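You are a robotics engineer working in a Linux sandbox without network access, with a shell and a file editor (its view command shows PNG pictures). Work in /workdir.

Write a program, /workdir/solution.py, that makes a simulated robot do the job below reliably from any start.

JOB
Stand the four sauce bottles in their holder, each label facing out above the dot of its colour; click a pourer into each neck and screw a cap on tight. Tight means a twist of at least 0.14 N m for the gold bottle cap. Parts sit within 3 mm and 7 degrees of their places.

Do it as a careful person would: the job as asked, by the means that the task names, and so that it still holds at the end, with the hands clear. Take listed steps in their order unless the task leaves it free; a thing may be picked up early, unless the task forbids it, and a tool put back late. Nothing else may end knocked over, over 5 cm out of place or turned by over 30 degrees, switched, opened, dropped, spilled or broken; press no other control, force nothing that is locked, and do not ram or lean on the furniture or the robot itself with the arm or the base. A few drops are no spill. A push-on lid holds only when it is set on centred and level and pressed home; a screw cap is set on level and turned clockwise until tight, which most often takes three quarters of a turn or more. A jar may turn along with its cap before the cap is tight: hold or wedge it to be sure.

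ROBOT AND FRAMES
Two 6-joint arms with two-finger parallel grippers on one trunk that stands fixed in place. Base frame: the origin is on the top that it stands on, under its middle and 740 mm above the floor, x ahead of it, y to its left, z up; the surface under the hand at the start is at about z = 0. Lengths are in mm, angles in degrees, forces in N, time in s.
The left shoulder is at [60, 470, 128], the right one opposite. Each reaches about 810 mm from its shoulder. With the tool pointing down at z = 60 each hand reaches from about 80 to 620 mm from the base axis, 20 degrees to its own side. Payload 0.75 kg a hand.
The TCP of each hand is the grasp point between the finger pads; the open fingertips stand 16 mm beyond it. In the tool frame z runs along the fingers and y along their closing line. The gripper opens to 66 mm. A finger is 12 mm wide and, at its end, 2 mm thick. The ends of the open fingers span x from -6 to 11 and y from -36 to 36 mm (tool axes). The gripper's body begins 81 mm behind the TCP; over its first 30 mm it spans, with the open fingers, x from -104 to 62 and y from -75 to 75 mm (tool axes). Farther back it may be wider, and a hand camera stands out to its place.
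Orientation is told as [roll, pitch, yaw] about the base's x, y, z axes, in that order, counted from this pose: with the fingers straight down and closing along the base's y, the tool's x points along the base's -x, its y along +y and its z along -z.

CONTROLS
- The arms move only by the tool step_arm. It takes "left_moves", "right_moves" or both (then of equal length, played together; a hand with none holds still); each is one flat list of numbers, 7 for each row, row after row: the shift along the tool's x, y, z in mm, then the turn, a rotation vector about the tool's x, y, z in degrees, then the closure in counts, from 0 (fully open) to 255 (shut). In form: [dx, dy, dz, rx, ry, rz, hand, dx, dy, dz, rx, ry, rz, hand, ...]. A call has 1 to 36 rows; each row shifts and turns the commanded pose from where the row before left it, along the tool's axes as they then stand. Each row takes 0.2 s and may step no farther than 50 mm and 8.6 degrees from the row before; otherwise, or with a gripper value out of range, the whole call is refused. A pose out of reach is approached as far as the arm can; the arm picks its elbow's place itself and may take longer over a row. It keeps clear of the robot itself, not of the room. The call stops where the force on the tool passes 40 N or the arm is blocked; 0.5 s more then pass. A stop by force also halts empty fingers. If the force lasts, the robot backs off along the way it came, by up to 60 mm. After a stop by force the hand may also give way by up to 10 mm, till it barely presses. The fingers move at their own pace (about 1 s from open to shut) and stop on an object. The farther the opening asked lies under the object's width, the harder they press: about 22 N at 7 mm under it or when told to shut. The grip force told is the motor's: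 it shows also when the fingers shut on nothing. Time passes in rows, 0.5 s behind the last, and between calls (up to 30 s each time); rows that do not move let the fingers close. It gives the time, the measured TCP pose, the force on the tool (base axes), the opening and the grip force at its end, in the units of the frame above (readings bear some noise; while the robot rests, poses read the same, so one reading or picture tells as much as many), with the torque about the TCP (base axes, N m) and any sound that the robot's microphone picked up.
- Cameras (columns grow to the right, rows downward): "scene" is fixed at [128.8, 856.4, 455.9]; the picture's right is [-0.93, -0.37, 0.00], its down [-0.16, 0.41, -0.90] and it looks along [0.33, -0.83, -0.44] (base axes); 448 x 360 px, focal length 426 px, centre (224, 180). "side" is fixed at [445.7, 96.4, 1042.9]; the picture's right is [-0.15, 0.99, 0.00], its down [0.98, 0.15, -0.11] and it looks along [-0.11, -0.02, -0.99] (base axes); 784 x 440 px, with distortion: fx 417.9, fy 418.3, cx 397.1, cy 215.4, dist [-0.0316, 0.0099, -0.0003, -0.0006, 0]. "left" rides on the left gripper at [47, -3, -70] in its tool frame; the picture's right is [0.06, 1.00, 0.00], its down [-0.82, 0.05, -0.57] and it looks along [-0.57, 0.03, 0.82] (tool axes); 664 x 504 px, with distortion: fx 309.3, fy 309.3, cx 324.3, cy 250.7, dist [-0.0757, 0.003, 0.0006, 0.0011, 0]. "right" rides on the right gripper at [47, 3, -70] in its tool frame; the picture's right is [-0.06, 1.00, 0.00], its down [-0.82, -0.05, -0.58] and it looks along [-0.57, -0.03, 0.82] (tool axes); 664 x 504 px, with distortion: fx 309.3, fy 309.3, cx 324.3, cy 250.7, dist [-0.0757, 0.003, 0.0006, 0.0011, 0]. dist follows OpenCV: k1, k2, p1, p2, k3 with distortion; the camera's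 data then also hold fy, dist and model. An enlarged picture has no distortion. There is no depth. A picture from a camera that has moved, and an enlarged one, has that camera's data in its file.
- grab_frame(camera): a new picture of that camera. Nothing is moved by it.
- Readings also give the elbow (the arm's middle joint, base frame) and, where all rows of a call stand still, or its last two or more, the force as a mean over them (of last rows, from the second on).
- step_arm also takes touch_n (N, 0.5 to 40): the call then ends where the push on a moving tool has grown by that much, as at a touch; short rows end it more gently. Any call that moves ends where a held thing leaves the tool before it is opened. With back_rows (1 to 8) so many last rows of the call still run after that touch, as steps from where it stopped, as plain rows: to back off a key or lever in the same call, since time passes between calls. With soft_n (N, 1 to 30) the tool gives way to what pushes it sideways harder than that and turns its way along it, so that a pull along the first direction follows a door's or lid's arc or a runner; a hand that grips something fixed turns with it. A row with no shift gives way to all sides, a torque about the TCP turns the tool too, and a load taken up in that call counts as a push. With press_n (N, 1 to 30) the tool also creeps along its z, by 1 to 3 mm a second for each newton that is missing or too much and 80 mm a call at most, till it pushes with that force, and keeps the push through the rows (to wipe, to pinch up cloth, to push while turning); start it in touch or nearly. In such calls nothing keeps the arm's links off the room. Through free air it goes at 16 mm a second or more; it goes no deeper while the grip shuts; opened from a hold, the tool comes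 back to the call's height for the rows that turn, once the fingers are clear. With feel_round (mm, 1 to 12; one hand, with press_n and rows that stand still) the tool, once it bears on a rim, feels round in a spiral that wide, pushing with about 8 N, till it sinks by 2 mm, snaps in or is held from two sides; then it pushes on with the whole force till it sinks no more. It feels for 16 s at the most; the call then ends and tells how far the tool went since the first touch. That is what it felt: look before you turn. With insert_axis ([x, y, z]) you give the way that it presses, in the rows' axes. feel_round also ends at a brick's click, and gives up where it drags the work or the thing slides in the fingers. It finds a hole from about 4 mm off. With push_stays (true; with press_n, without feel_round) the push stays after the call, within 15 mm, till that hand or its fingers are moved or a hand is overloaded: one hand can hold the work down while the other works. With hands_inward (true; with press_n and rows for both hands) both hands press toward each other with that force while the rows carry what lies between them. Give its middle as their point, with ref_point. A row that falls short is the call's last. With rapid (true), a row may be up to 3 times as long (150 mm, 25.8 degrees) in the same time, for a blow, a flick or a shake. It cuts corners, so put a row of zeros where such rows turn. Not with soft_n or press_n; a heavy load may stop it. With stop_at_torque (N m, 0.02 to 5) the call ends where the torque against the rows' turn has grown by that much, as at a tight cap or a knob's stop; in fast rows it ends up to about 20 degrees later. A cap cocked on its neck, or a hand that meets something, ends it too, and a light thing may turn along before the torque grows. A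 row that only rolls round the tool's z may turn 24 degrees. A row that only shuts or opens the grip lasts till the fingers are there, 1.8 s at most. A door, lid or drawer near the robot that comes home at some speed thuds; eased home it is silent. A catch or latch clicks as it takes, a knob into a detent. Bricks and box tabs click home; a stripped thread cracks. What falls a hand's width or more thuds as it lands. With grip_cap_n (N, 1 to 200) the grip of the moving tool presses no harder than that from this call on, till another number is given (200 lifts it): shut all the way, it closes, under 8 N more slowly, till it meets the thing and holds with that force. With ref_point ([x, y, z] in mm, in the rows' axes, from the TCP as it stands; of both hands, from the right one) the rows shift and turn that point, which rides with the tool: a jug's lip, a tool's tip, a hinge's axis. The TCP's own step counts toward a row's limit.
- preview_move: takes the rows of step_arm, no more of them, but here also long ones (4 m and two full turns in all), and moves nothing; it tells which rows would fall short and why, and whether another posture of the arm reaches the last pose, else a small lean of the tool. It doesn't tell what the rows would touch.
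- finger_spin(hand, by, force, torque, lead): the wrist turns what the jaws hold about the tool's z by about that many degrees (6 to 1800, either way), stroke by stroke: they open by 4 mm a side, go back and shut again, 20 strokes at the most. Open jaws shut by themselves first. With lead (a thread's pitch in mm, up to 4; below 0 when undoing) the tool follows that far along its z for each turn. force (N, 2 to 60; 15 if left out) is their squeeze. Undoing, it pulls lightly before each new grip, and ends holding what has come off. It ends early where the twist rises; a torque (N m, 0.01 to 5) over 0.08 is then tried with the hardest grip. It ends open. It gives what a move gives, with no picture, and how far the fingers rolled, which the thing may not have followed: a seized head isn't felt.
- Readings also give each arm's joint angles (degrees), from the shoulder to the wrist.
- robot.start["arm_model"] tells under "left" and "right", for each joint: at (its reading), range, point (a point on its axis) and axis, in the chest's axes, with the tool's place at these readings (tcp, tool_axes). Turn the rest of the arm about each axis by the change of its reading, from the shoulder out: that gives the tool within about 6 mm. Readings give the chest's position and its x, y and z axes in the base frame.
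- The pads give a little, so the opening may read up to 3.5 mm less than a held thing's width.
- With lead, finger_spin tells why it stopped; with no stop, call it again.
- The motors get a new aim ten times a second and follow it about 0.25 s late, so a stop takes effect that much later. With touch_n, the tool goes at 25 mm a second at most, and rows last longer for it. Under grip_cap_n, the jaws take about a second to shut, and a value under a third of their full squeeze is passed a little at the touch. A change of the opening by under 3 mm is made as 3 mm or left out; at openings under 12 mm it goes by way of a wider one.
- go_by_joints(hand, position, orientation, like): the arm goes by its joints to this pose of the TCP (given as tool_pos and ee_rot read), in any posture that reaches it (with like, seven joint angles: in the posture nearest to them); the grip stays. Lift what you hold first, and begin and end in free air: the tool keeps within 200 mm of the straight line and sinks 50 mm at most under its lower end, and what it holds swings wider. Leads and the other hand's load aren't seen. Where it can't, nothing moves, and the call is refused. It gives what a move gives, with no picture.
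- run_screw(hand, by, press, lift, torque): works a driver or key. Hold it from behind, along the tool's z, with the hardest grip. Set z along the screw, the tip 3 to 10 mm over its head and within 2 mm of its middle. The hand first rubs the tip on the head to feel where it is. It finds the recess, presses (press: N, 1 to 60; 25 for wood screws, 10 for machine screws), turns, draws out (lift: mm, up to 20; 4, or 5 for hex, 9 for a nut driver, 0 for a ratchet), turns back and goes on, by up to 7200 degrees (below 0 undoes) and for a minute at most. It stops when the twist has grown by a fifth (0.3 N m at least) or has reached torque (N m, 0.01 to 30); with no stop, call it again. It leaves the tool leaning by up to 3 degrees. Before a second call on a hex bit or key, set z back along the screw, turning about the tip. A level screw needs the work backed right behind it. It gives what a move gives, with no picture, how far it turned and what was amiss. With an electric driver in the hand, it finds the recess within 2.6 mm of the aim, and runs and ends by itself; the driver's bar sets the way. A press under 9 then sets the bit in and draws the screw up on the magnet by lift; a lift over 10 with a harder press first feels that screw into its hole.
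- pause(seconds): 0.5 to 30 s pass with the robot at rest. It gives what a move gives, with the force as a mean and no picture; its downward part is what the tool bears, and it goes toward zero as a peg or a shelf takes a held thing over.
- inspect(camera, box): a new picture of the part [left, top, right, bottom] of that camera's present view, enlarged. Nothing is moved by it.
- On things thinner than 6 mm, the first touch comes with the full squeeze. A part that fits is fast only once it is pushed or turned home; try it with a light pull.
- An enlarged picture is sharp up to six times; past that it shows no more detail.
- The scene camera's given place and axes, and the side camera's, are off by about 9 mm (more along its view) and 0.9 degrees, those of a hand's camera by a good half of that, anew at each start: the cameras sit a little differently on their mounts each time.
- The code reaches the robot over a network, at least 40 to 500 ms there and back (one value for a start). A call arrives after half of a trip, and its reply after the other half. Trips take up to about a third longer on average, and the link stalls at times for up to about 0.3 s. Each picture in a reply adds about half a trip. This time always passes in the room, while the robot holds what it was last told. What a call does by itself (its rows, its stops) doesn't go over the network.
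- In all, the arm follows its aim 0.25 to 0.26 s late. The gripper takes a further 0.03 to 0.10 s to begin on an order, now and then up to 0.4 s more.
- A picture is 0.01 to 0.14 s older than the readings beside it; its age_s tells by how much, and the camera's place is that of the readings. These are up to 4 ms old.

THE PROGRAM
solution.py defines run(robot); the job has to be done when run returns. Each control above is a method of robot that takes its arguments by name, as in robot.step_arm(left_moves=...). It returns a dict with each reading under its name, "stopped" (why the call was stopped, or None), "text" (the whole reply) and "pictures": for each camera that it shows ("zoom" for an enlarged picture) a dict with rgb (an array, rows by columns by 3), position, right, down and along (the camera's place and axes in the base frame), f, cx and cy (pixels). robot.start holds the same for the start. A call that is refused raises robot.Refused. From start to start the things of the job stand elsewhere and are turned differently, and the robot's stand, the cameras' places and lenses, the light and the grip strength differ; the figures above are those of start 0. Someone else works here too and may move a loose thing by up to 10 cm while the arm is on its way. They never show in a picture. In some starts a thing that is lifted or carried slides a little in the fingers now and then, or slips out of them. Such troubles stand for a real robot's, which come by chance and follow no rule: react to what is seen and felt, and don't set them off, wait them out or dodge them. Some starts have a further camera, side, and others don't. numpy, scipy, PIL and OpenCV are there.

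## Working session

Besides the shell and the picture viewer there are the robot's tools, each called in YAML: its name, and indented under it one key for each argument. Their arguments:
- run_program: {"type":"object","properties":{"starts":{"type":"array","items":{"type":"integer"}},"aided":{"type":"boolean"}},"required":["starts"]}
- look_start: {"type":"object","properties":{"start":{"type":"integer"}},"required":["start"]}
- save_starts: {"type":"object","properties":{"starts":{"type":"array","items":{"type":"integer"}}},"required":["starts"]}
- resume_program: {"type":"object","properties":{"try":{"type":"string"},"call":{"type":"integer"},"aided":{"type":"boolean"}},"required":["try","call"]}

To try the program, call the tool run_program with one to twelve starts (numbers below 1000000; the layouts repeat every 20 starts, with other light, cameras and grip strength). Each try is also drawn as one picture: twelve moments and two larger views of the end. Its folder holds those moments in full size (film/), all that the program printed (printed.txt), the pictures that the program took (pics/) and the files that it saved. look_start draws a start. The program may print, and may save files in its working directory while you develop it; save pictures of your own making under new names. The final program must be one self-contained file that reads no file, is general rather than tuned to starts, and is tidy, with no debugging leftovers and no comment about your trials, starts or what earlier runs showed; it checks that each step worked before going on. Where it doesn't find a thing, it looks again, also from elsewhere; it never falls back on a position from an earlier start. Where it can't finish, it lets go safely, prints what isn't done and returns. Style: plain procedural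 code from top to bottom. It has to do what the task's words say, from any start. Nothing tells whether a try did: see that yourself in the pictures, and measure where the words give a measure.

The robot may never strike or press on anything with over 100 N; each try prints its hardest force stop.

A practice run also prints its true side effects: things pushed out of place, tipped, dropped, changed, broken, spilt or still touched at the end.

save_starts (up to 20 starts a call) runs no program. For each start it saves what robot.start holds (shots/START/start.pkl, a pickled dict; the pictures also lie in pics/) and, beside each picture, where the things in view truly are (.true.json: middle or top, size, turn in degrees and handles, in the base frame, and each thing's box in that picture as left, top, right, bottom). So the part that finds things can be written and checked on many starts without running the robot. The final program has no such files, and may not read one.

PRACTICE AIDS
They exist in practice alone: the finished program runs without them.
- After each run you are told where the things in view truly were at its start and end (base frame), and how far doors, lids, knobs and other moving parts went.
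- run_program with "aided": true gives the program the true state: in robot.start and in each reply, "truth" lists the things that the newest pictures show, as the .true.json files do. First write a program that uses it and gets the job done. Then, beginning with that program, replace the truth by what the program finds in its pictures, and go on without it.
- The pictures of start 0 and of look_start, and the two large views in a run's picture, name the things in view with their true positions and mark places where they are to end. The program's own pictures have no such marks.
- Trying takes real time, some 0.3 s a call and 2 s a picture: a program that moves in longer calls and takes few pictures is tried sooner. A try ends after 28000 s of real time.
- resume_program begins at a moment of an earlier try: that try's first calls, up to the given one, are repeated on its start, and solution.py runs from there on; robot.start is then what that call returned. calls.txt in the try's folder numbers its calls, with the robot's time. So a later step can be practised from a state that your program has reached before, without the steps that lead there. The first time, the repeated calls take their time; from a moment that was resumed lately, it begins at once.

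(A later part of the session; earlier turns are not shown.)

```bash
cd /workdir && cat src/f_job.py
```

```text
# ---------------------------------------------------------------- keeping track

def on_holder(job, thing):
    return thing.kind in SEATS and gap_to(job.holder, np.r_[thing.p[:2], 0][None])[0] < 0


def loose_parts(job, kind):
    fitted = [slot.parts[kind] for slot in job.slots if kind in slot.parts]
    return [thing for thing in job.things if thing.kind == kind and not any(thing is other for other in fitted)]


def shift_holder(job, p, yaw):
    """Give the holder a new pose; what stands in it goes along."""
    holder, carried = job.holder, [arm.load for arm in job.arms]
    for thing in job.things:
        if on_holder(job, thing) and not any(thing is other for other in carried):
            thing.p, thing.yaw = p + about_z(yaw - holder.yaw) @ (thing.p - holder.p), thing.yaw + yaw - holder.yaw
    holder.p, holder.yaw = p, yaw


def locate(job, view, thing, reach, rise=0.):
    """Correct a thing's pose from a view."""
    if thing is job.holder:
        fit = fit_outline(view, holder_outline, thing.p * [1, 1, 0], about_z(thing.yaw),
                          [reach, reach, 2, .005, .005, .05], (12, 8, 5, 3, 2, 2))
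        if fit and fit.count > 35:
            unseen = fit.R[:, 0] * (np.sum(abs(fit.points[:, 1]) < POCKET_HALF - 1) < 8)
            return shift_holder(job, fit.p - unseen * (unseen @ (fit.p - thing.p)),
                                thing.yaw + wrap(bearing(fit.R[:, 0]) - thing.yaw))
    elif thing.kind not in SEATS:
        scores, places = fit_silhouettes(view, thing.upright, thing.p + UP * thing.height, reach, [(thing.yaw, thing.tilt)])
        if scores[0] > .3:
            thing.p = places[0] - UP * thing.height
            return None
    else:
        fit = seek_part(view, thing.kind, thing.p, reach, rise)
        if fit:
            thing.p = fit.p
            if thing.kind == 'bottle' and not on_holder(job, thing):
                turned = wrap(bottle_yaw([view], fit.p) - thing.yaw, np.pi / 2)
                thing.yaw += turned
                if abs(turned) > 12 * DEG and label_is_known(thing):
                    thing.faces, thing.tint = np.zeros(4), None
                    raise Trouble('a bottle has been turned')
            return None
    raise Lost(f'a {thing.kind} is not where it was')


def locate_neighbours(job, view, thing):
    for other in job.things:
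        if other.kind in SEATS and other is not thing and not on_holder(job, other) and apart(other.p, thing.p) < 140:
            fit = seek_part(view, other.kind, other.p, 10)
            if fit and fit.score > .7:
                other.p = fit.p


def lacks(job, kind):
    return sum(thing.kind in (kind, 'fallen ' + kind) for thing in job.things) < len(POCKETS)


def add_parts(job, views, known):
    """List the parts that these views show; whatever is not plainly one of the known ones is examined closely."""
    def wanted(kind, p):
        return lacks(job, kind) and room_for(p[None] + 5 * UP, job.things) > SHAPES[kind][0][0] / 2

    places = likely_places(views)
    for value, kind, p in places:
        part = wanted(kind, p) and confirm_part(views, kind, p)
        if part and part.score * value > .3 and wanted(kind, part.p):
            twins = [old for old in known if old.kind == kind and apart(old.p, part.p) < 8]
            if twins and kind == 'bottle' and abs(wrap(part.yaw - twins[0].yaw, np.pi / 2)) < 8 * DEG:
                part.yaw, part.faces, part.tint = twins[0].yaw, twins[0].faces, twins[0].tint
            if twins or not job.slots:
                job.things.append(part)
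    looks = 0
    guesses = [(tell_rest(steepest(views, p + 20 * UP), kind, p, 24)[0], value, kind, p)
               for value, kind, p in places if wanted(kind, p)]
    for score, value, kind, p in sorted(guesses, key=lambda guess: -guess[0] * guess[1]):
        if score > .5 and wanted(kind, p) and looks < 8:
            part, looks = examine(job, kind, p), looks + 1
            if part and wanted(kind, part.p):
                job.things.append(part)


def take_stock(job, views):
    """List the loose parts anew from pictures of the whole table; looks again from elsewhere if some are missing."""
    loose = [thing for kind in SEATS for thing in loose_parts(job, kind) + loose_parts(job, 'fallen ' + kind)
             if not (on_holder(job, thing) and confirm_part(views, kind, thing.p))]
    job.things = [thing for thing in job.things if not any(thing is other for other in loose)]
    known = [thing for thing in loose if thing is not job.handled]
    add_parts(job, views, known)
    if any(lacks(job, kind) for kind in SEATS):
        add_parts(job, [hide_fingers(view) for view in scan(job, .4)], known)


def look_over(job):
    """Find the holder and the loose parts again."""
    views = [hide_fingers(view) for view in scan(job)]
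    fits = spot_holder(views, .04, 60)
    if fits:
        turned = np.median([wrap(bearing(fit.R[:, 0]) - job.holder.yaw, np.pi) for fit in fits])
        shift_holder(job, np.median([fit.p for fit in fits], 0) * [1, 1, 0], job.holder.yaw + turned)
    take_stock(job, views)


# ---------------------------------------------------------------- taking and leaving

PAD = np.array([3., 0., 11.])


def holds(arm):
    return arm.widths[0] < arm.width < arm.widths[1]


def load_pose(arm):
    p, R = tool_pose(arm)
    return p + R @ arm.grip.p, bearing((R @ arm.grip.R)[:, 0])


def load_tilt(arm):
    return np.arccos(min((tool_pose(arm)[1] @ arm.grip.R)[2, 2], 1))


def measure_load(arm, view):
    """Correct the pose of the held part in the hand from a view; tells whether it was seen."""
    kind, grip, (p, R) = arm.load.kind, arm.grip, tool_pose(arm)
    if not holds(arm):
        raise Lost(f'a {kind} has slipped out of the fingers')
    own = about_y(np.arctan2(grip.R[0, 2], grip.R[2, 2]))
    foot = own.T @ (grip.p - PAD)
    fit = kind in SEATS and seek_held(view, kind, p + R @ PAD, R @ own, foot, 5 if kind == 'pourer' else 14)
    if fit:
        arm.grip = Record(p=R.T @ (fit.p + fit.R @ foot - p), R=R.T @ fit.R @ own.T @ grip.R)
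    return bool(fit)


def close_in(job, arm, thing, grip, yaw):
    """From just above a thing, put the fingers round it and shut them."""
    at, R = hand_pose(grip, thing.p, yaw)
    move_to(arm, at, R)
    if np.linalg.norm(trim(arm, PAD, at + R @ PAD, 1.2, 1.5 if thing.kind == 'pourer' else 3)) > 8:
        raise Trouble(f'the hand does not get to a {thing.kind}')
    set_opening(arm, 0)
    arm.widths = HOLDS[thing.kind].widths
    if not holds(arm):
        raise Lost(f'the fingers missed a {thing.kind}')
    p, actual = tool_pose(arm)
    swung, shift = about_y(turn_vector(actual.T @ R)[1]), actual.T @ (at + R @ PAD - p) - PAD
    arm.grip = Record(p=PAD + shift * [1, 0, 1] + swung @ (grip.p - PAD), R=swung @ grip.R)


def pick_up(job, way):
    arm, thing, hold = way.arm, way.thing, HOLDS[way.thing.kind]

    def yaw():
        return way.yaw if thing.round else thing.yaw

    job.handled = thing
    make_way(job, arm)
    arm.opening = 66.
    travel(job, arm, way_down(arm, way.grip, thing.p, yaw(), hold.far))
    view = hide_fingers(snap(arm))
    locate(job, view, thing, 18)
    locate_neighbours(job, view, thing)
    if rate_grip(job, arm, thing.kind, way.grip, thing.p, yaw(), [thing]) == np.inf:
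        raise Trouble(f'there is no room for the hand at a {thing.kind}')
    at, R = hand_pose(way.grip, thing.p, yaw())
    arm.opening = hold.opening
    move_to(arm, at - R[:, 2] * hold.near, R, FAST / 2)
    locate(job, hide_fingers(snap(arm), arm.width), thing, 6, 2.5)
    close_in(job, arm, thing, way.grip, yaw())
    arm.load = thing


def carry_to(job, arm, p, yaw, height):
    """Bring the held thing to this height above a place."""
    path = way_down(arm, arm.grip, p + UP * height, yaw) or way_down(arm, arm.grip, p, yaw, height)
    if path is None:
        raise Trouble(f'a place is out of the {arm.name} arm\'s reach')
    travel(job, arm, path)


def lower_to(arm, p, yaw, free=True):
    move_to(arm, *hand_pose(arm.grip, p, yaw), free=free)


def let_go(arm, opening):
    """Open the fingers and draw back a little, so that the hand does not sink as its push is released."""
    if arm.load is not None:
        arm.load.p, arm.load.yaw = load_pose(arm)
    arm.load, arm.opening = None, opening
    step(arm, [[0, 0, back, 0, 0, 0] for back in (-6 if arm.command is None else -4, 0, 0, 0, 0, -16, -16)])
    arm.command = None


def set_down(job, arm, spot, yaw):
    thing = arm.load
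    carry_to(job, arm, spot, yaw, 35)
    measure_load(arm, snap(arm))
    lower_to(arm, spot + 12 * UP, yaw)
    lower_to(arm, spot - UP, yaw, free=False)
    let_go(arm, HOLDS[thing.kind].opening)
    thing.p[2] = 0
    rise(job, arm)
    if not label_is_known(thing):
        thing.tint = None


def relay(job, things, takers):
    """Set the first of these things that can be fetched down where one of its takers can grip it from straight above."""
    for thing, arms in zip(things, takers):
        plan = plan_relay(job, thing, arms)
        if plan:
            pick_up(job, plan[0])
            return set_down(job, plan[0].arm, *plan[1:])
    raise Lost(f'no way was found to fetch a {things[0].kind}')


def raise_part(job, way, grip, spot, yaw):
    """Put a fallen part down anew; how it then rests has to be seen."""
    job.lost = True
    pick_up(job, way)
    arm = way.arm
    change = arm.grip.R @ way.grip.R.T
    arm.grip = Record(p=arm.grip.p + change @ (grip.p - way.grip.p), R=change @ grip.R)
    set_down(job, arm, spot, yaw)


def leave_holder(job, arm):
    arm.load = None
    shift_holder(job, *load_pose(arm))
    let_go(arm, HOLDS[job.holder.kind].opening)
    rise(job, arm)
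    locate(job, hide_fingers(snap(arm), arm.width), job.holder, 12)


def bring_holder_in_reach(job):
    """Move the holder, if need be, to where a hand can turn over each slot."""
    stations = plan_holder(job)
    if not stations:
        return
    job.things = job.things + stations
    try:
        for thing in in_the_way(job, stations):
            relay(job, [thing], [job.arms])
    finally:
        job.things = job.things[:-len(stations)]
    way = plan_holder_grip(job, stations[-1])
    if way is None:
        raise Trouble('no way was found to move the holder')
    pick_up(job, way)
    job.home = job.home or make_thing('holder', job.holder.p, job.holder.yaw)
    for station, height in [(station, 6) for station in [job.holder] + stations] + [(stations[-1], -1)]:
        lower_to(way.arm, station.p + height * UP, station.yaw, free=False)
    leave_holder(job, way.arm)
    if min(slack(arms_for(job, slot)[0], slot_place(job, slot, 'cap')) for slot in job.slots) < 3:
        raise Trouble('the holder is still out of reach')


def holder_is_displaced(job):
    return job.home is not None and (apart(job.holder.p, job.home.p) > 42 or abs(wrap(job.holder.yaw - job.home.yaw)) > 26 * DEG)


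def put_holder_back(job):
    """Slide the full holder back by one of its bottles, and ease off at the end so as not to leave that one wedged."""
    job.holder.kind = 'full holder'
    way, stations = plan_return(job)
    arm, turned = way.arm, stations[-1].yaw - job.holder.yaw
    pick_up(job, way)
    for station in stations:
        start = tool_pose(arm)[0]
        lower_to(arm, station.p, station.yaw, free=False)
    p, R = tool_pose(arm)
    move_to(arm, p + 7 * unit((start - p) * [1, 1, 0]), about_z(np.clip(-turned / 4, -4 * DEG, 4 * DEG)) @ R, free=False)
    leave_holder(job, arm)
    if holder_is_displaced(job):
        raise Trouble('the holder is not back')
    view = look_down(job, arm, job.holder.p + 100 * UP, 240, ROUND_FROM_FRONT)
    places = [slot_place(job, slot, 'cap') for slot in job.slots]
    fits = [view and seek_part(hide_fingers(view), 'cap', place, 15) for place in places]
    offsets = np.array([fit.p - place for fit, place in zip(fits, places) if fit])
    if len(offsets) > 1 and np.linalg.norm(offsets - np.median(offsets, 0), axis=1).max() > 5:
        raise Trouble('a bottle leans in its pocket')


# ---------------------------------------------------------------- the three steps

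def sight_pocket(job, arm, slot):
    """Carry a bottle to beside its pocket, where it does not hide the holder, and see where the pocket is."""
    seat, yaw = slot_place(job, slot, 'bottle'), job.holder.yaw

    def room(p):
        path = way_down(arm, arm.grip, p, yaw, 140)
        return min(slack(arm, p), room_along(job, arm, path, arm.width)) if path else -np.inf

    across = hand_pose(arm.grip, seat, yaw)[1][:, 1]
    carry_to(job, arm, max(seat + 75 * across, seat - 75 * across, key=room), yaw, 140)
    view = snap(arm)
    measure_load(arm, view)
    locate(job, view, job.holder, 10)
    return slot_place(job, slot, 'bottle')


def stands_over(arm, seat):
    """How high the held part stands over its seat; infinite if it is askew or cannot be seen."""
    upright = measure_load(arm, snap(arm)) and load_tilt(arm) < 8 * DEG
    return load_pose(arm)[0][2] - seat[2] if upright else np.inf


def sink_bottle(job, arm, seat):
    """Lower a bottle into its pocket, feeling round for it if it stays on the rim; tells whether it went in."""
    carry_to(job, arm, seat, job.holder.yaw, 80)
    lower_to(arm, seat + 36 * UP, job.holder.yaw)
    measure_load(arm, snap(arm))
    trim(arm, arm.grip.p, seat + 34 * UP, 1, 5)
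    lower_to(arm, seat - 2 * UP, job.holder.yaw, free=False)
    height = stands_over(arm, seat)
    if 6 < height < np.inf:
        step(arm, np.zeros((10, 6)), press_n=12, feel_round=4)
        height = stands_over(arm, seat)
    return height < 6


def stand_bottle(job, way, slot):
    arm, bottle = way.arm, way.thing
    pick_up(job, way)
    if not sink_bottle(job, arm, sight_pocket(job, arm, slot)):
        raise Lost('a bottle does not go into its pocket')
    seat = slot_place(job, slot, 'bottle')
    let_go(arm, 54)
    rise(job, arm)
    bottle.p = seat
    locate(job, hide_fingers(snap(arm), arm.width), bottle, 6)
    bottle.faces = np.array([.25, 0, 0, 0])
    read_label(job, bottle)
    if abs(wrap(bottle.yaw - job.holder.yaw)) > 40 * DEG:
        raise Trouble('a label does not face out')
    bottle.p, bottle.yaw = seat, job.holder.yaw
    slot.parts['bottle'] = bottle


def unwound_yaw(arm, p):
    """The hand's yaw over a place at which the wrist has its longest clockwise turn ahead."""
    return inverse(arm, np.r_[p[:2], 150], downward(0))[5] - arm.joint_errors[5] + 160 * DEG


def hold_over(job, arm, base, height):
    """Centre the held part this high above its seat on another part; gives the seat and the yaw."""
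    yaw = unwound_yaw(arm, base.p)
    rise_to_seat = UP * (SEATS[arm.load.kind] - SEATS[base.kind])
    carry_to(job, arm, base.p + rise_to_seat - 24 * heading(yaw), yaw, 50)
    view = snap(arm)
    measure_load(arm, view)
    locate(job, view, base, 14, 2)
    seat = base.p + rise_to_seat
    lower_to(arm, seat + 42 * UP, yaw)
    lower_to(arm, seat + height * UP, yaw)
    measure_load(arm, snap(arm))
    trim(arm, arm.grip.p, seat + height * UP, .7, 2.5)
    return seat, yaw


def press_pourer(job, arm, bottle):
    """Press the held pourer into a neck; tells whether it clicked or is seen to be home."""
    seat, _ = hold_over(job, arm, bottle, 14)
    for force in (20, 28):
        if 'snap' in str(step(arm, np.zeros((10, 6)), press_n=force, feel_round=3).get('heard')):
            return True
    return stands_over(arm, seat) < 1.5


def click_pourer(job, way, slot):
    arm, pourer, bottle = way.arm, way.thing, slot.parts['bottle']
    pick_up(job, way)
    if not any(press_pourer(job, arm, bottle) for _ in range(2)):
        raise Trouble('a pourer does not click home')
    let_go(arm, 40)
    find_command(arm)
    locate(job, hide_fingers(snap(arm), arm.width), pourer, 8, 8)
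    if pourer.p[2] > bottle.p[2] + SEATS['pourer'] - SEATS['bottle'] + 4:
        raise Trouble('a pourer is not home')
    slot.parts['pourer'] = pourer


def roll(arm, angle, rate, lead=0., **options):
    """Turn the hand about its own axis, rate at most in a row, going lead along it for each turn."""
    count = int(np.clip(np.ceil(abs(angle) / rate), 1, 36))
    reply = step(arm, [[0, 0, lead * angle / count / (2 * np.pi), 0, 0, angle / count / DEG]] * count, **options)
    arm.command = None
    return reply


def twist(arm):
    """One clockwise stroke with a cap in the fingers; tells whether the cap then stands a firm twist."""
    reply = roll(arm, 152 * DEG - arm.q[5], 9 * DEG, 3, stop_at_torque=.25)
    torques = [reply[arm.name + '_ft_torque'][2]]
    if reply['stopped'] or torques[0] > .17:
        while len(torques) < 4 and max(torques) < .3:
            torques.append(step(arm, [[0, 0, 0, 0, 0, 2]] * 2 + [[0] * 6] * 2)[arm.name + '_ft_torque'][2])
        roll(arm, -3 * DEG, 3 * DEG)
    return max(torques) > .21


def regrip_cap(job, arm, cap, wrist):
    """Let go of a cap, turn the wrist to this reading above it and see where the cap is."""
    cap.p = load_pose(arm)[0]
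    let_go(arm, 48)
    roll(arm, wrist - arm.q[5], 23 * DEG)
    find_command(arm)
    locate(job, hide_fingers(snap(arm), arm.width), cap, 5, 9)


def grip_cap(job, arm, cap):
    close_in(job, arm, cap, make_grip('cap'), bearing(tool_pose(arm)[1][:, 0]))


def set_cap_on(job, way, slot):
    arm = way.arm
    pick_up(job, way)
    seat, yaw = hold_over(job, arm, slot.parts['pourer'], 20)
    lower_to(arm, seat + 7 * UP, yaw, free=False)
    slot.parts['cap'], arm.load = way.thing, None
    screw_tight(job, arm, slot)


def resume_cap(job, slot):
    """Take hold again of a cap that sits on its neck, and screw it on."""
    cap = slot.parts['cap']
    arm = max(job.arms, key=lambda arm: slack(arm, cap.p))
    make_way(job, arm)
    arm.opening = 48
    travel(job, arm, way_down(arm, make_grip('cap'), cap.p, unwound_yaw(arm, cap.p), 40))
    locate(job, hide_fingers(snap(arm), arm.width), cap, 10, 9)
    grip_cap(job, arm, cap)
    screw_tight(job, arm, slot)


def screw_tight(job, arm, slot):
    cap, home = slot.parts['cap'], slot.parts['pourer'].p[2] + SEATS['cap'] - SEATS['pourer']
    for _ in range(9):
        tight = twist(arm)
        regrip_cap(job, arm, cap, -160 * DEG)
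        if tight and cap.p[2] < home + 4:
            return
        if tight:
            roll(arm, 150 * DEG - arm.q[5], 23 * DEG)
            find_command(arm)
            grip_cap(job, arm, cap)
            roll(arm, -160 * DEG - arm.q[5], 12 * DEG, 3)
            regrip_cap(job, arm, cap, -160 * DEG)
        grip_cap(job, arm, cap)
    raise Trouble('a cap does not come tight')


# ---------------------------------------------------------------- the job

STEPS = {'bottle': stand_bottle, 'pourer': click_pourer, 'cap': set_cap_on}
# How many troubles are borne, and how many things are moved at most, for each kind of part.
PATIENCE, MOST_ROUNDS = 8, 36


def pair_up(job, kind, slots):
    """Which loose part may go to which of these slots."""
    parts = loose_parts(job, kind)
    if kind != 'bottle':
        return list(product(parts, slots))
    for bottle in parts:
        if bottle.tint is None:
            read_label(job, bottle)
    parts = [bottle for bottle in parts if bottle.tint is not None]
    return min((list(zip(parts, order)) for order in permutations(slots, len(parts))), default=[],
               key=lambda pairs: sum(np.linalg.norm(bottle.tint - SAUCE_TINTS[slot.colour]) for bottle, slot in pairs))


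def advance(job, kind, slots):
    """Fit a part of this kind at one of these slots, or bring one nearer."""
    for slot in slots:
        if kind in slot.parts:
            resume_cap(job, slot)
            return slot.done.append(kind)
    for thing in job.things:
        plan = thing.kind.startswith('fallen') and plan_raising(job, thing)
        if plan:
            return raise_part(job, *plan)
    pairs = pair_up(job, kind, slots)
    if not pairs:
        raise Lost(f'no {kind} was found')
    options = [(plan_direct(job, part, slot), slot) for part, slot in pairs if kind != 'bottle' or label_is_known(part)]
    options = [(way, slot) for way, slot in options if way]
    if not options:
        pairs.sort(key=lambda pair: min(apart(pair[0].p, arm.shoulder) for arm in arms_for(job, pair[1])))
        return relay(job, [part for part, _ in pairs], [arms_for(job, slot) for _, slot in pairs])
    way, slot = min(options, key=lambda option: option[0].cost + apart(option[0].thing.p, option[0].arm.shoulder) / 80)
    STEPS[kind](job, way, slot)
    return slot.done.append(kind)


def free_hands(job):
    """Set down what a hand still holds, and lift both hands clear."""
    for arm in job.arms:
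        if arm.load is not None and arm.load is not job.holder and holds(arm):
            found = plan_spot(job, arm, arm.load, arm.grip, *free_spots(job, arm.load, [arm]))
            if found:
                set_down(job, arm, *found)
        if arm.opening == 0:
            let_go(arm, min(arm.width + 16, 66))
        rise(job, arm)


def persist(job, action, *arguments):
    """Do an action; after a trouble get ready to try again. Tells whether it went well."""
    try:
        if job.unsettled:
            free_hands(job)
        if job.lost:
            look_over(job)
        job.unsettled = job.lost = False
        action(job, *arguments)
        return True
    except (Trouble, job.refused) as trouble:
        job.troubles.append(str(trouble))
        for arm in job.arms:
            arm.failed.append(arm.q)
        dropped = any(arm.load is not None and not holds(arm) for arm in job.arms)
        job.unsettled, job.lost = True, job.lost or dropped or isinstance(trouble, Lost)
        return False


def get_bearings(job):
    views = [hide_fingers(view) for view in survey(job)]
    job.things += spot_leaflet(views[:12]) + spot_walls(views[:12])
    take_stock(job, views[:12])
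    read_dots(job, views)


def park_both(job):
    for arm in job.arms:
        arm.opening = 66.
        park(job, arm)


def run(robot):
    arms = [make_arm(robot, 'left', 1), make_arm(robot, 'right', -1)]
    body = [make_thing('post', (0, 0, 0))] + [make_thing('shoulder', arm.shoulder * [1, 1, 0]) for arm in arms]
    job = Record(arms=arms, things=body, slots=[], troubles=[], handled=None, home=None,
                 unsettled=False, lost=False, refused=robot.Refused)
    for action in (get_bearings, bring_holder_in_reach):
        any(persist(job, action) for _ in range(3))
    for level, kind in enumerate(STEPS):
        limit = len(job.troubles) + PATIENCE
        for _ in range(MOST_ROUNDS):
            slots = [slot for slot in job.slots if len(slot.done) == level]
            if slots and len(job.troubles) < limit:
                persist(job, advance, kind, slots)
    undone = [f'the {kind} at the {COLOURS[slot.colour]} dot' for slot in job.slots for kind in STEPS if kind not in slot.done]
    if holder_is_displaced(job) and (undone or not any(persist(job, put_holder_back) for _ in range(3))):
        undone.append('putting the holder back')
    job.lost = False
    any(persist(job, park_both) for _ in range(3))
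    if undone or not job.slots:
        print('Not done:', ', '.join(undone) or 'everything', '- troubles:', '; '.join(job.troubles) or 'none')
    else:
        print('Done: four bottles stand in the holder, with pourers clicked in and caps tight.')
```

```bash
cd /workdir && cat src/e_plan.py; cat dev/watch.py; cat dev/data.py
```

```text
# ---------------------------------------------------------------- planning grips

# For each kind: the fingertips' height above its foot, its place along the tool's x, the openings that tell it is held,
# the opening to come down with, and how far above the grip the first and the last look are taken.
HOLDS = {'bottle': Record(height=50, ahead=3., widths=(38, 48), opening=57, far=110, near=62),
         'cap': Record(height=13, ahead=1., widths=(27.5, 36.5), opening=52, far=110, near=32),
         'pourer': Record(height=14, ahead=2.5, widths=(8, 17), opening=34, far=110, near=28),
         'fallen bottle': Record(height=15, ahead=3., widths=(38, 58), opening=62, far=110, near=45),
         'fallen cap': Record(height=10.5, ahead=3., widths=(27.5, 40), opening=54, far=110, near=35),
         'fallen pourer': Record(height=6.5, ahead=3., widths=(14, 30), opening=44, far=110, near=30),
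         'holder': Record(height=16, ahead=3., widths=(25, 34), opening=46, far=130, near=40),
         'full holder': Record(height=62, ahead=3., widths=(38, 50), opening=62, far=150, near=100)}
LEANS = np.array(sorted(range(-49, 50, 7), key=abs)) * DEG
# The height of each part's foot when it is in its place.
SEATS = {'bottle': POCKET_FLOOR, 'pourer': 105., 'cap': 100.}
UPRIGHT_REACH = 550.


def make_grip(kind, lean=0., quarter=0, along=0.):
    """A way to hold a thing, told as the pose of its foot in the tool's axes."""
    hold, R = HOLDS[kind], downward(quarter * np.pi / 2, lean)
    return Record(p=[hold.ahead, 0, 11] - R.T @ [along, 0, hold.height * (1 + abs(np.sin(lean)) / 5) + 5], R=R.T)


def hand_pose(grip, p, yaw):
    """Where the tool is when the thing that it holds stands at p, turned by yaw."""
    R = about_z(yaw) @ grip.R.T
    return p - R @ grip.p, R


def way_down(arm, grip, p, yaw, back=0.):
    """Readings from travelling height down to back short of a grip, or None if that is out of reach."""
    at, R = hand_pose(grip, p, yaw)
    if joints_for(arm, at, R) is None:
        return None
    end = at - R[:, 2] * back
    lowest = (end + np.vstack([hand_points(66), load_points(arm)]) @ R.T)[:, 2].min()
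    return straight(arm, end + UP * max(TRAVEL_HEIGHT - lowest, 1), end, R, 28 * DEG)


def rate_grip(job, arm, kind, grip, p, yaw, spare):
    """What it costs to have the hand at this grip; infinite if it cannot be there."""
    at, R = hand_pose(grip, p, yaw)
    q, hold, floor = joints_for(arm, at, R), HOLDS[kind], (at + HAND_BODY @ R.T)[:, 2].min() - 10
    if q is None or floor < 1 or abs(q[5]) > JOINT_HIGH[5] - 8 * DEG or joints_for(arm, at + UP * 25, R) is None:
        return np.inf
    ways = way_down(arm, grip, p, yaw), way_down(arm, grip, p, yaw, hold.far)
    if ways[0] is None or ways[1] is None:
        return np.inf
    approach = subdivide([ways[1][-1], q], 3 * DEG)
    room = min(room_along(job, arm, [*ways[0], *approach], hold.opening, spare), room_along(job, arm, ways[1], 66, spare), floor,
               gap_to(make_thing('shoulder', arm.shoulder * [1, 1, 0]), at + HAND_FLANKS @ R.T).min() - 34)
    limits = np.minimum(q - JOINT_LOW, JOINT_HIGH - q)[[0, 2, 4]].min()
    failures = sum(abs(q - old).max() < 20 * DEG for old in arm.failed)
    return np.inf if room < 1 else 60 / min(room, 30) + abs(q[5]) / 2 + 6 / (1 + limits / DEG) + 4 * failures


def best_yaw(job, arm, kind, grip, p, spare):
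    return min((rate_grip(job, arm, kind, grip, p, yaw, spare), yaw) for yaw in ALL_ROUND)


def ways_to_pick(job, arm, thing, lean):
    """The ways for an arm to take a thing with this lean, the cheapest first."""
    if apart(thing.p, arm.shoulder) > 610 + WRIST_TO_TCP * abs(np.sin(lean)):
        return []
    quarters, yaws = ([0], ALL_ROUND) if thing.round else (range(0, 4, 1 if thing.kind == 'bottle' else 2), [thing.yaw])
    ways = [Record(arm=arm, thing=thing, grip=make_grip(thing.kind, lean, quarter), yaw=yaw)
            for quarter, yaw in product(quarters, yaws)]
    for way in ways:
        way.cost = rate_grip(job, arm, thing.kind, way.grip, thing.p, way.yaw, [thing])
    return sorted((way for way in ways if way.cost < np.inf), key=lambda way: way.cost)


def slack(arm, points):
    """How far places lie inside the part of the table over which the arm can point straight down."""
    x, y = np.moveaxis((points - arm.shoulder - arm.foot_error)[..., :2], -1, 0)
    distance, waist = np.hypot(x, y), abs(np.arctan2(y, x) - arm.joint_errors[0])
    return np.min([UPRIGHT_REACH - distance, (JOINT_HIGH[0] - waist) * distance, distance - 190], 0)


def slot_place(job, slot, kind):
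    return job.holder.p + heading(job.holder.yaw) * slot.x + UP * SEATS[kind]


def arms_for(job, slot):
    """The arms that can work at a slot, leaving out one that is at full stretch if the other is not."""
    slacks = np.array([slack(arm, slot_place(job, slot, 'cap')) for arm in job.arms])
    return [arm for arm, own in zip(job.arms, slacks) if own >= min(slacks.max(), 20)]


def plan_direct(job, thing, slot):
    """The cheapest way to take a part from straight above and bring it to a slot, or None."""
    ways = [way for arm in arms_for(job, slot) for way in ways_to_pick(job, arm, thing, 0.)]
    if thing.kind == 'bottle':
        for way in ways:
            way.cost += rate_grip(job, way.arm, 'bottle', way.grip, slot_place(job, slot, 'bottle'), job.holder.yaw, [thing]) / 3
    return min((way for way in ways if way.cost < np.inf), key=lambda way: way.cost, default=None)


def free_spots(job, thing, takers):
    """Clear places on the table for a thing, in reach of one of the takers, and how far from ideal each is."""
    spots = GRID[::5, ::5].reshape(-1, 3)
    gaps = np.min([gap_to(other, spots + UP * 10) for other in job.things if other is not thing], 0)
    slacks = np.max([slack(taker, spots) for taker in takers], 0)
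    keep = (gaps > 42) & (slacks > 0) & (spots[:, 0] > 130) & (spots[:, 0] < 500) & (abs(spots[:, 1]) < 420)
    return spots[keep], (2 * np.maximum(75 - gaps, 0) + np.maximum(25 - slacks, 0))[keep]


def plan_spot(job, arm, thing, grip, spots, flaws):
    """The best of these spots to set a thing down on with this grip, and its yaw there; or None."""
    distances = np.linalg.norm((spots - arm.shoulder)[:, :2], axis=1)
    span = 580 + WRIST_TO_TCP * np.hypot(*grip.R[2, :2])
    flaws = flaws + np.maximum(distances - span + 60, 0) + np.linalg.norm(spots - thing.p, axis=1) / 10
    order = [k for k in np.argsort(flaws) if distances[k] < span and abs(bearing(spots[k] - arm.shoulder)) < 72 * DEG]
    for k in order[:60:4]:
        cost, yaw = best_yaw(job, arm, thing.kind, grip, spots[k], [thing])
        if cost < 9:
            return spots[k], yaw
    return None


def plan_relay(job, thing, takers):
    """A way to take a thing, and a spot and yaw to set it down at for one of the takers."""
    spots, flaws = free_spots(job, thing, takers)
    elsewhere = np.linalg.norm(spots - thing.p, axis=1) > 35
    ways = [(way.cost + 7 * abs(lean), way) for lean, arm in product(LEANS, job.arms)
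            for way in ways_to_pick(job, arm, thing, lean)[:1]]
    for _, way in sorted(ways, key=lambda item: item[0]):
        found = plan_spot(job, way.arm, thing, way.grip, spots[elsewhere], flaws[elsewhere])
        if found:
            return way, *found
    return None


def swung(grip, thing):
    """The grip on a fallen part, told for when it is swung so far toward upright that it settles nearer to it."""
    angle = min(thing.tilt, 90 if thing.upright == 'bottle' else 70) * DEG
    shape, rest = SHAPES[thing.upright], thing.tilt * DEG - angle
    R, height = grip.R @ about_y(angle), shape[-1][3] / 2 * abs(np.cos(rest)) + shape[0][0] * np.sin(rest)
    return Record(p=grip.p + grip.R[:, 2] * thing.height - R[:, 2] * height, R=R)


def plan_raising(job, thing):
    """A way to take a fallen part, and the grip, spot and yaw to put it down with; or None.

    Where no hand can swing it up as it lies, it is first laid where one can.
    """
    spots, flaws = free_spots(job, thing, job.arms)
    ways = sorted((way for lean, arm in product(LEANS, job.arms) for way in ways_to_pick(job, arm, thing, lean)[:2]),
                  key=lambda way: way.cost)
    for way in ways:
        grip = swung(way.grip, thing)
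        found = grip.R[2, 2] < -.64 and plan_spot(job, way.arm, thing, grip, spots, flaws)
        if found:
            return way, grip, *found
    leaning = make_grip(thing.kind, 42 * DEG)
    for k, yaw in product(np.argsort(flaws + np.linalg.norm(spots - thing.p, axis=1) / 10)[:200:8], ALL_ROUND):
        if min(rate_grip(job, taker, thing.kind, leaning, spots[k], yaw, [thing]) for taker in job.arms) < 12:
            for way in ways[:4]:
                if rate_grip(job, way.arm, thing.kind, way.grip, spots[k], yaw, [thing]) < 9:
                    return way, way.grip, spots[k], yaw
    return None


def holder_stations(holder, shift, turned):
    """The holder at a few points of a move."""
    return [make_thing('holder', holder.p + shift * share, holder.yaw + turned * share) for share in (.2, .4, .6, .8, 1)]


def plan_holder(job):
    """Where the holder should stand so that a hand can turn over each slot, as near as may be to where it is.

    Gives the holder at a few points of its way there, or nothing if it may stay.
    """
    holder = job.holder
    moves = np.array(list(product(np.arange(-140, 141, 5), np.arange(-140, 141, 5), np.arange(-45, 46, 3) * DEG)))
    along = np.column_stack([np.cos(holder.yaw + moves[:, 2]), np.sin(holder.yaw + moves[:, 2]), 0 * moves[:, 2]])
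    slots = (holder.p + moves * [1, 1, 0])[:, None] + along[:, None] * np.array(POCKETS)[:, None]
    fixed = [thing for thing in job.things if thing.kind in ('post', 'leaflet')]
    slacks = np.min([np.max([slack(arm, slots) for arm in job.arms], 0)]
                    + [gap_to(thing, slots.reshape(-1, 3) + UP * height).reshape(-1, 4) - need
                       for thing in fixed for height, need in ((20, 35), (215, 100))], (0, 2))
    size = np.hypot(np.hypot(*moves.T[:2]) / 45, moves[:, 2] / (27 * DEG))
    if slacks[size.argmin()] > 7:
        return []
    costs = size + 2 * np.maximum(size - 1, 0) + np.maximum(22 - slacks, 0) / 15 + 100 * (slacks < 12)
    best = (np.inf,)
    for k in np.argsort(costs)[:400]:
        way = holder_stations(holder, moves[k] * [1, 1, 0], moves[k, 2])
        best = min(best, (costs[k] + .4 * len(in_the_way(job, way)), k, way))
    return best[2]


def in_the_way(job, way):
    """The loose parts that the holder would brush on its way."""
    return [thing for thing in job.things if thing.kind in SEATS
            and room_for(thing.p[None] + 10 * UP, way) < SHAPES[thing.kind][0][0] * 1.3 + 4
            and room_for(thing.p[None] + 10 * UP, way) < gap_to(job.holder, thing.p[None] + 10 * UP)[0] - 1]


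def plan_holder_grip(job, goal):
    """A way to take the holder by a wall between two pockets, or by a bottle, and bring it to its goal; or None."""
    holder, ways = job.holder, []
    quarters, places = ((1, 3), (0, -74, 74)) if holder.kind == 'holder' else ((0, 2), POCKETS)
    moving = [holder] + [thing for thing in job.things if on_holder(job, thing)]
    for arm, lean, quarter, along in product(job.arms, LEANS[:7], quarters, places):
        grip = make_grip(holder.kind, lean, quarter, along)
        cost = sum(rate_grip(job, arm, holder.kind, grip, at.p, at.yaw, spare) for at, spare in ((holder, [holder]), (goal, moving)))
        rolls = [inverse(arm, *hand_pose(grip, at.p, at.yaw))[5] for at in (holder, goal)]
        if cost < np.inf and abs(rolls[0] - rolls[1]) < np.pi:
            ways.append(Record(arm=arm, thing=holder, grip=grip, yaw=holder.yaw, cost=cost + abs(lean) * 20 + abs(along) / 15))
    return min(ways, key=lambda way: way.cost, default=None)


def plan_return(job):
    """A way to bring the holder back to where it stood, or as near to there as a hand gets, and its stations."""
    shift, turned = (job.home.p - job.holder.p) * [1, 1, 0], wrap(job.home.yaw - job.holder.yaw)
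    for share in (1, .75, .5):
        stations = holder_stations(job.holder, shift * share, turned * share)
        way = plan_holder_grip(job, stations[-1])
        if way:
            return way, stations
    raise Trouble('no way was found to put the holder back')

# ---- logging only: compares the program's own estimates with the truth
KINDS = {'holder': 'holder', 'sauce bottle': 'bottle', 'pourer': 'pourer', 'cap': 'cap', 'leaflet': 'leaflet'}
W = Record(job=None, shift=np.zeros(3))
def truth_near(kind, p):
    kind = kind.replace('fallen ', '')
    c = [t for t in SPY[0].truth or [] if any(t['name'].endswith(k) and v == kind for k, v in KINDS.items())]
    if not c: return None
    def foot(t): return np.r_[t['centre'][:2], t['foot_top_z'][0]] + W.shift
    t = min(c, key=lambda t: np.linalg.norm(foot(t) - p))
    return Record(p=foot(t), yaw=t['yaw'] * DEG, tilt=t['tilt'], name=t['name'])
def versus(kind, p, yaw=None):
    t = truth_near(kind, p)
    if t is None: return ''
    return 'err %s tilt %s' % ((p - t.p).round(1), t.tilt) + ('' if yaw is None or kind in ('cap', 'pourer') else ' dyaw %.0f' % (wrap(yaw - t.yaw) / DEG))
def watch(name, before=None, after=None):
    f = globals()[name]
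    def g(*a, **k):
        if before: before(*a, **k)
        r = f(*a, **k)
        if after: after(r, *a, **k)
        return r
    globals()[name] = g
    for key, value in STEPS.items():
        if value is f: STEPS[key] = g
def after_survey(r, job):
    h = [t for c in SPY[0].calls for t in c[3].get('truth') or [] if t['name'].endswith('holder')]
    if h: W.shift = job.shift = job.holder.p - np.r_[h[0]['centre'][:2], 0]
    note('survey', job.holder.p, job.holder.yaw / DEG, 'shift', W.shift)
watch('survey', after=after_survey)
watch('take_stock', after=lambda r, job, views: note('stock', ' '.join('%s(%.0f,%.0f)' % (t.kind[0] if t.kind[0] != 'f' else 'F' + t.kind[7], *t.p[:2]) for t in job.things if t.kind not in ('post', 'shoulder'))))
watch('tell_rest', after=lambda r, *a: setattr(W, 'score', round(float(r[0]), 2)))
watch('fit_silhouettes', after=lambda r, *a: setattr(W, 'score', round(float(r[0].max()), 2)))
watch('examine', after=lambda r, job, kind, p: note('EXAMINE', kind, p, '->', r and (r.kind, r.p, getattr(r, 'tilt', 0), 'yaw %.0f' % (r.yaw / DEG)), W.score, versus(kind, (r.p if r else p), 0)))
watch('raise_part', before=lambda job, way, grip, spot, yaw: note('RAISE', way.thing.kind, way.thing.tilt, 'swing' if grip is not way.grip else 'relay', 'lean after %.0f' % (np.arccos(-grip.R[2, 2]) / DEG), spot, yaw / DEG))
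watch('read_dots', after=lambda r, job, views: note('dots', job.holder.yaw / DEG, [s.colour for s in job.slots]))
watch('read_label', after=lambda r, job, b: note('label', b.p, b.faces, b.tint, versus('bottle', b.p, b.yaw)))
watch('pick_up', before=lambda job, w: note('PICK', w.thing.kind, w.arm.name, w.thing.p, 'lean %.0f cost %.0f' % (np.arcsin(np.hypot(*w.grip.R[2, :2])) / DEG, w.cost)))
def after_back(r, job):
    T = {id(t): t for t in SPY[0].truth or []}.values()
    note('BACK', job.holder.p - job.home.p, [(t['tilt'], t['yaw']) for t in T if t['name'].endswith('bottle')], [t['yaw'] for t in T if t['name'].endswith('holder')])
watch('put_holder_back', after=after_back)
watch('seek_part', after=lambda r, view, kind, p, reach, rise=0: kind == 'cap' and reach == 15 and W.job.holder.kind != 'holder' and note('  cap', r and (r.p - p, r.score)))
watch('set_down', before=lambda job, arm, spot, yaw: note('SET DOWN', spot))
watch('seek_outline', after=lambda r, *a: setattr(W, 'score', r and round(float(r.score), 2)))
watch('fit_outline', after=lambda r, *a: setattr(W, 'count', r and (int(r.count), round(float(r.share), 2))))
watch('locate', after=lambda r, job, view, t, reach, rise=0: note('  locate', t.kind, t.p, W.count if t.kind == 'holder' else W.score, versus(t.kind, t.p, t.yaw)))
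watch('seek_held', after=lambda r, *a: setattr(W, 'score', r and round(float(r.score), 2)))
watch('measure_load', after=lambda r, arm, view: note('  in hand', arm.grip.p, 'lean %.1f' % (load_tilt(arm) / DEG), W.score, 'w', arm.width, 'at', load_pose(arm)[0], versus(arm.load.kind, *load_pose(arm))))
watch('trim', before=lambda *a: setattr(W, 'n', SPY[0].n), after=lambda r, *a: note('  trim', r, SPY[0].n - W.n))
watch('close_in', after=lambda r, job, arm, *a: note('  closed', arm.width, SPY[0].calls[-1][3][arm.name + '_grasp_force']))
watch('let_go', before=lambda arm, o: note('  let go at', load_pose(arm)[0] if hasattr(arm, 'grip') else '', SPY[0].calls[-1][3].get(arm.name + '_force')))
def after_step(r, arm, rows, **k):
    if r['stopped'] or r.get('heard') or k or (len(rows) == 4 and rows[0][5] == 2):
        note('  step', k, 'roll %.0f' % (arm.q[5] / DEG), 'foot', load_pose(arm)[0] if hasattr(arm, 'grip') else '', 'tq %.2f' % r[arm.name + '_ft_torque'][2], 'w', arm.width, brief(r)[:330])
watch('step', after=after_step)
def after_persist(ok, job, action, *a):
    if not ok: note('TROUBLE', job.troubles[-1], getattr(W, 'score', None), getattr(W, 'count', None))
    clock = [c[3]['clock'] for c in SPY[0].calls if 'clock' in c[3]]
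    note('== done', [len(s.done) for s in job.slots], 'clock', clock[-1] if clock else 0)
    checkpoint(job, '')
def before_persist(job, *a):
    if W.job is None and 'RESUME_AT' in globals():
        vars(job).update(vars(pickle.loads(base64.b64decode(RESUME_STATE)))); job.refused = SPY[0].Refused; W.shift = getattr(job, 'shift', W.shift)
        for arm in job.arms: arm.robot = SPY[0]; take_readings(arm, SPY[0].start)
        globals()['get_bearings'] = lambda job: None
    W.job = SPY[0].job = job
watch('persist', before=before_persist, after=after_persist)
if 'RESUME_FLAG' in globals(): get_bearings = lambda job: None
def state_of(job):
    c = Record(**{k: v for k, v in vars(job).items() if k != 'refused'}); robots = [a.robot for a in job.arms]
    for a in job.arms: a.robot = None
    s = pickle.dumps(c)
    for a, r in zip(job.arms, robots): a.robot = r
    return s
def checkpoint(job, tag):
    last = [c for c in SPY[0].calls if 'left_tool_pos' in c[3]]
    if last: open('ck_%d.pkl' % last[-1][0], 'wb').write(state_of(job))
PATIENCE = 4
plain_run = run
def run(robot):
    spy = Spy(robot, globals().get('RESUME_AT', 0)); SPY.append(spy)
    try:
        plain_run(spy)
    except Exception:
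        note(traceback.format_exc()); print(traceback.format_exc())
    print('troubles:', W.job.troubles)
    dump(W.job)
import sys,glob,json,pickle,os,re
sys.path.insert(0,'/workdir/dev')
for f in sorted(glob.glob('/workdir/src/*.py')): exec(compile(open(f).read(),f,'exec'))
from common import tile,save
np.set_printoptions(precision=2,suppress=True,linewidth=220)
def note(*a): pass
KINDS = {'holder': 'holder', 'sauce bottle': 'bottle', 'pourer': 'pourer', 'cap': 'cap', 'leaflet': 'leaflet'}
def true_things(truth, shift=0):
    out = []
    for t in truth or []:
        kind = [v for k, v in KINDS.items() if t['name'].endswith(k)]
        if not kind: continue
        th = make_thing(kind[0], np.r_[t['centre'][:2], t['foot_top_z'][0]] + shift, t['yaw'] * DEG); th.name = t['name']; th.tilt = t['tilt']; th.raw=t
        if th.kind == 'leaflet': th.yaw += np.pi / 2; th.p -= heading(th.yaw) * 96
        out.append(th)
    return out
def read_picture(f):
    j=json.load(open(f[:-4]+'.json')); j['rgb']=cv2.imread(f)[:,:,::-1].copy()
    for k in ('position','right','down','along'): j[k]=np.array(j[k],float)
    return j
def load_run(run,only=None):
    """views of a run, calibrated as at its end"""
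    d=f'/workdir/runs/{run}/'; job=pickle.load(open(d+'ck_end.pkl','rb')); C=pickle.load(open(d+'calls.pkl','rb'))
    fs=[f for f in sorted(glob.glob(d+'pics/*.png'),key=lambda f:int(os.path.basename(f).split('_')[0])) if not os.path.basename(f).startswith('000')]
    P=[c for c in C if c[1] in ('grab_frame','inspect')]; fs=fs[len(fs)-len(P):]
    arms={a.name:a for a in job.arms}; views=[]; k=0
    for c in C:
        if 'left_tool_pos' in c[3]:
            for a in job.arms: take_readings(a,c[3])
        if c[1] in ('grab_frame','inspect'):
            f=fs[k]; k+=1
            if c[2]['camera'] not in arms or (only is not None and c[0] not in only): continue
            v=make_view(arms[c[2]['camera']],read_picture(f)); v.n=c[0]; v.file=f; v.zoom=c[1]=='inspect'; v.width=v.arm.width; v.kw=c[2]
            v.truth=true_things(c[3].get('truth'),getattr(job,'shift',0)); views.append(v)
    return job,views
def crop(view,centre,half,size=400,overlay=(),gain=110):
    """picture round a 3D point, half in mm, with polylines"""
    c=project(view,centre); s=size/2/(half*view.f[0]/np.linalg.norm(centre-view.p))
    M=np.array([[s,0,size/2-s*c[0]],[0,s,size/2-s*c[1]]]); raw=cv2.imread(view.file)[:,:,::-1] if hasattr(view,'file') else np.clip(view.rgb*gain,0,255).astype('u1')
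    im=cv2.warpAffine(np.ascontiguousarray(raw),M,(size,size),flags=cv2.INTER_CUBIC)
    for pts,col in overlay:
        px=project(view,pts) if pts.shape[-1]==3 else pts
        for u in px*s+M[:,2]:
            if np.isfinite(u).all() and abs(u).max()<5000: cv2.circle(im,(int(u[0]*16),int(u[1]*16)),20,col,-1,cv2.LINE_AA,4)
    return im
def ring(p,r,h,n=40,R=np.eye(3)):
    a=np.arange(n)*2*np.pi/n; return p+np.column_stack([r*np.cos(a),r*np.sin(a),h+0*a])@R.T

def cached(run):
    f=f'/tmp/cache_{run}.pkl'
    return load_run(run)
RUNS=lambda pat:[os.path.basename(d) for d in sorted(glob.glob('/workdir/runs/'+pat))]
```

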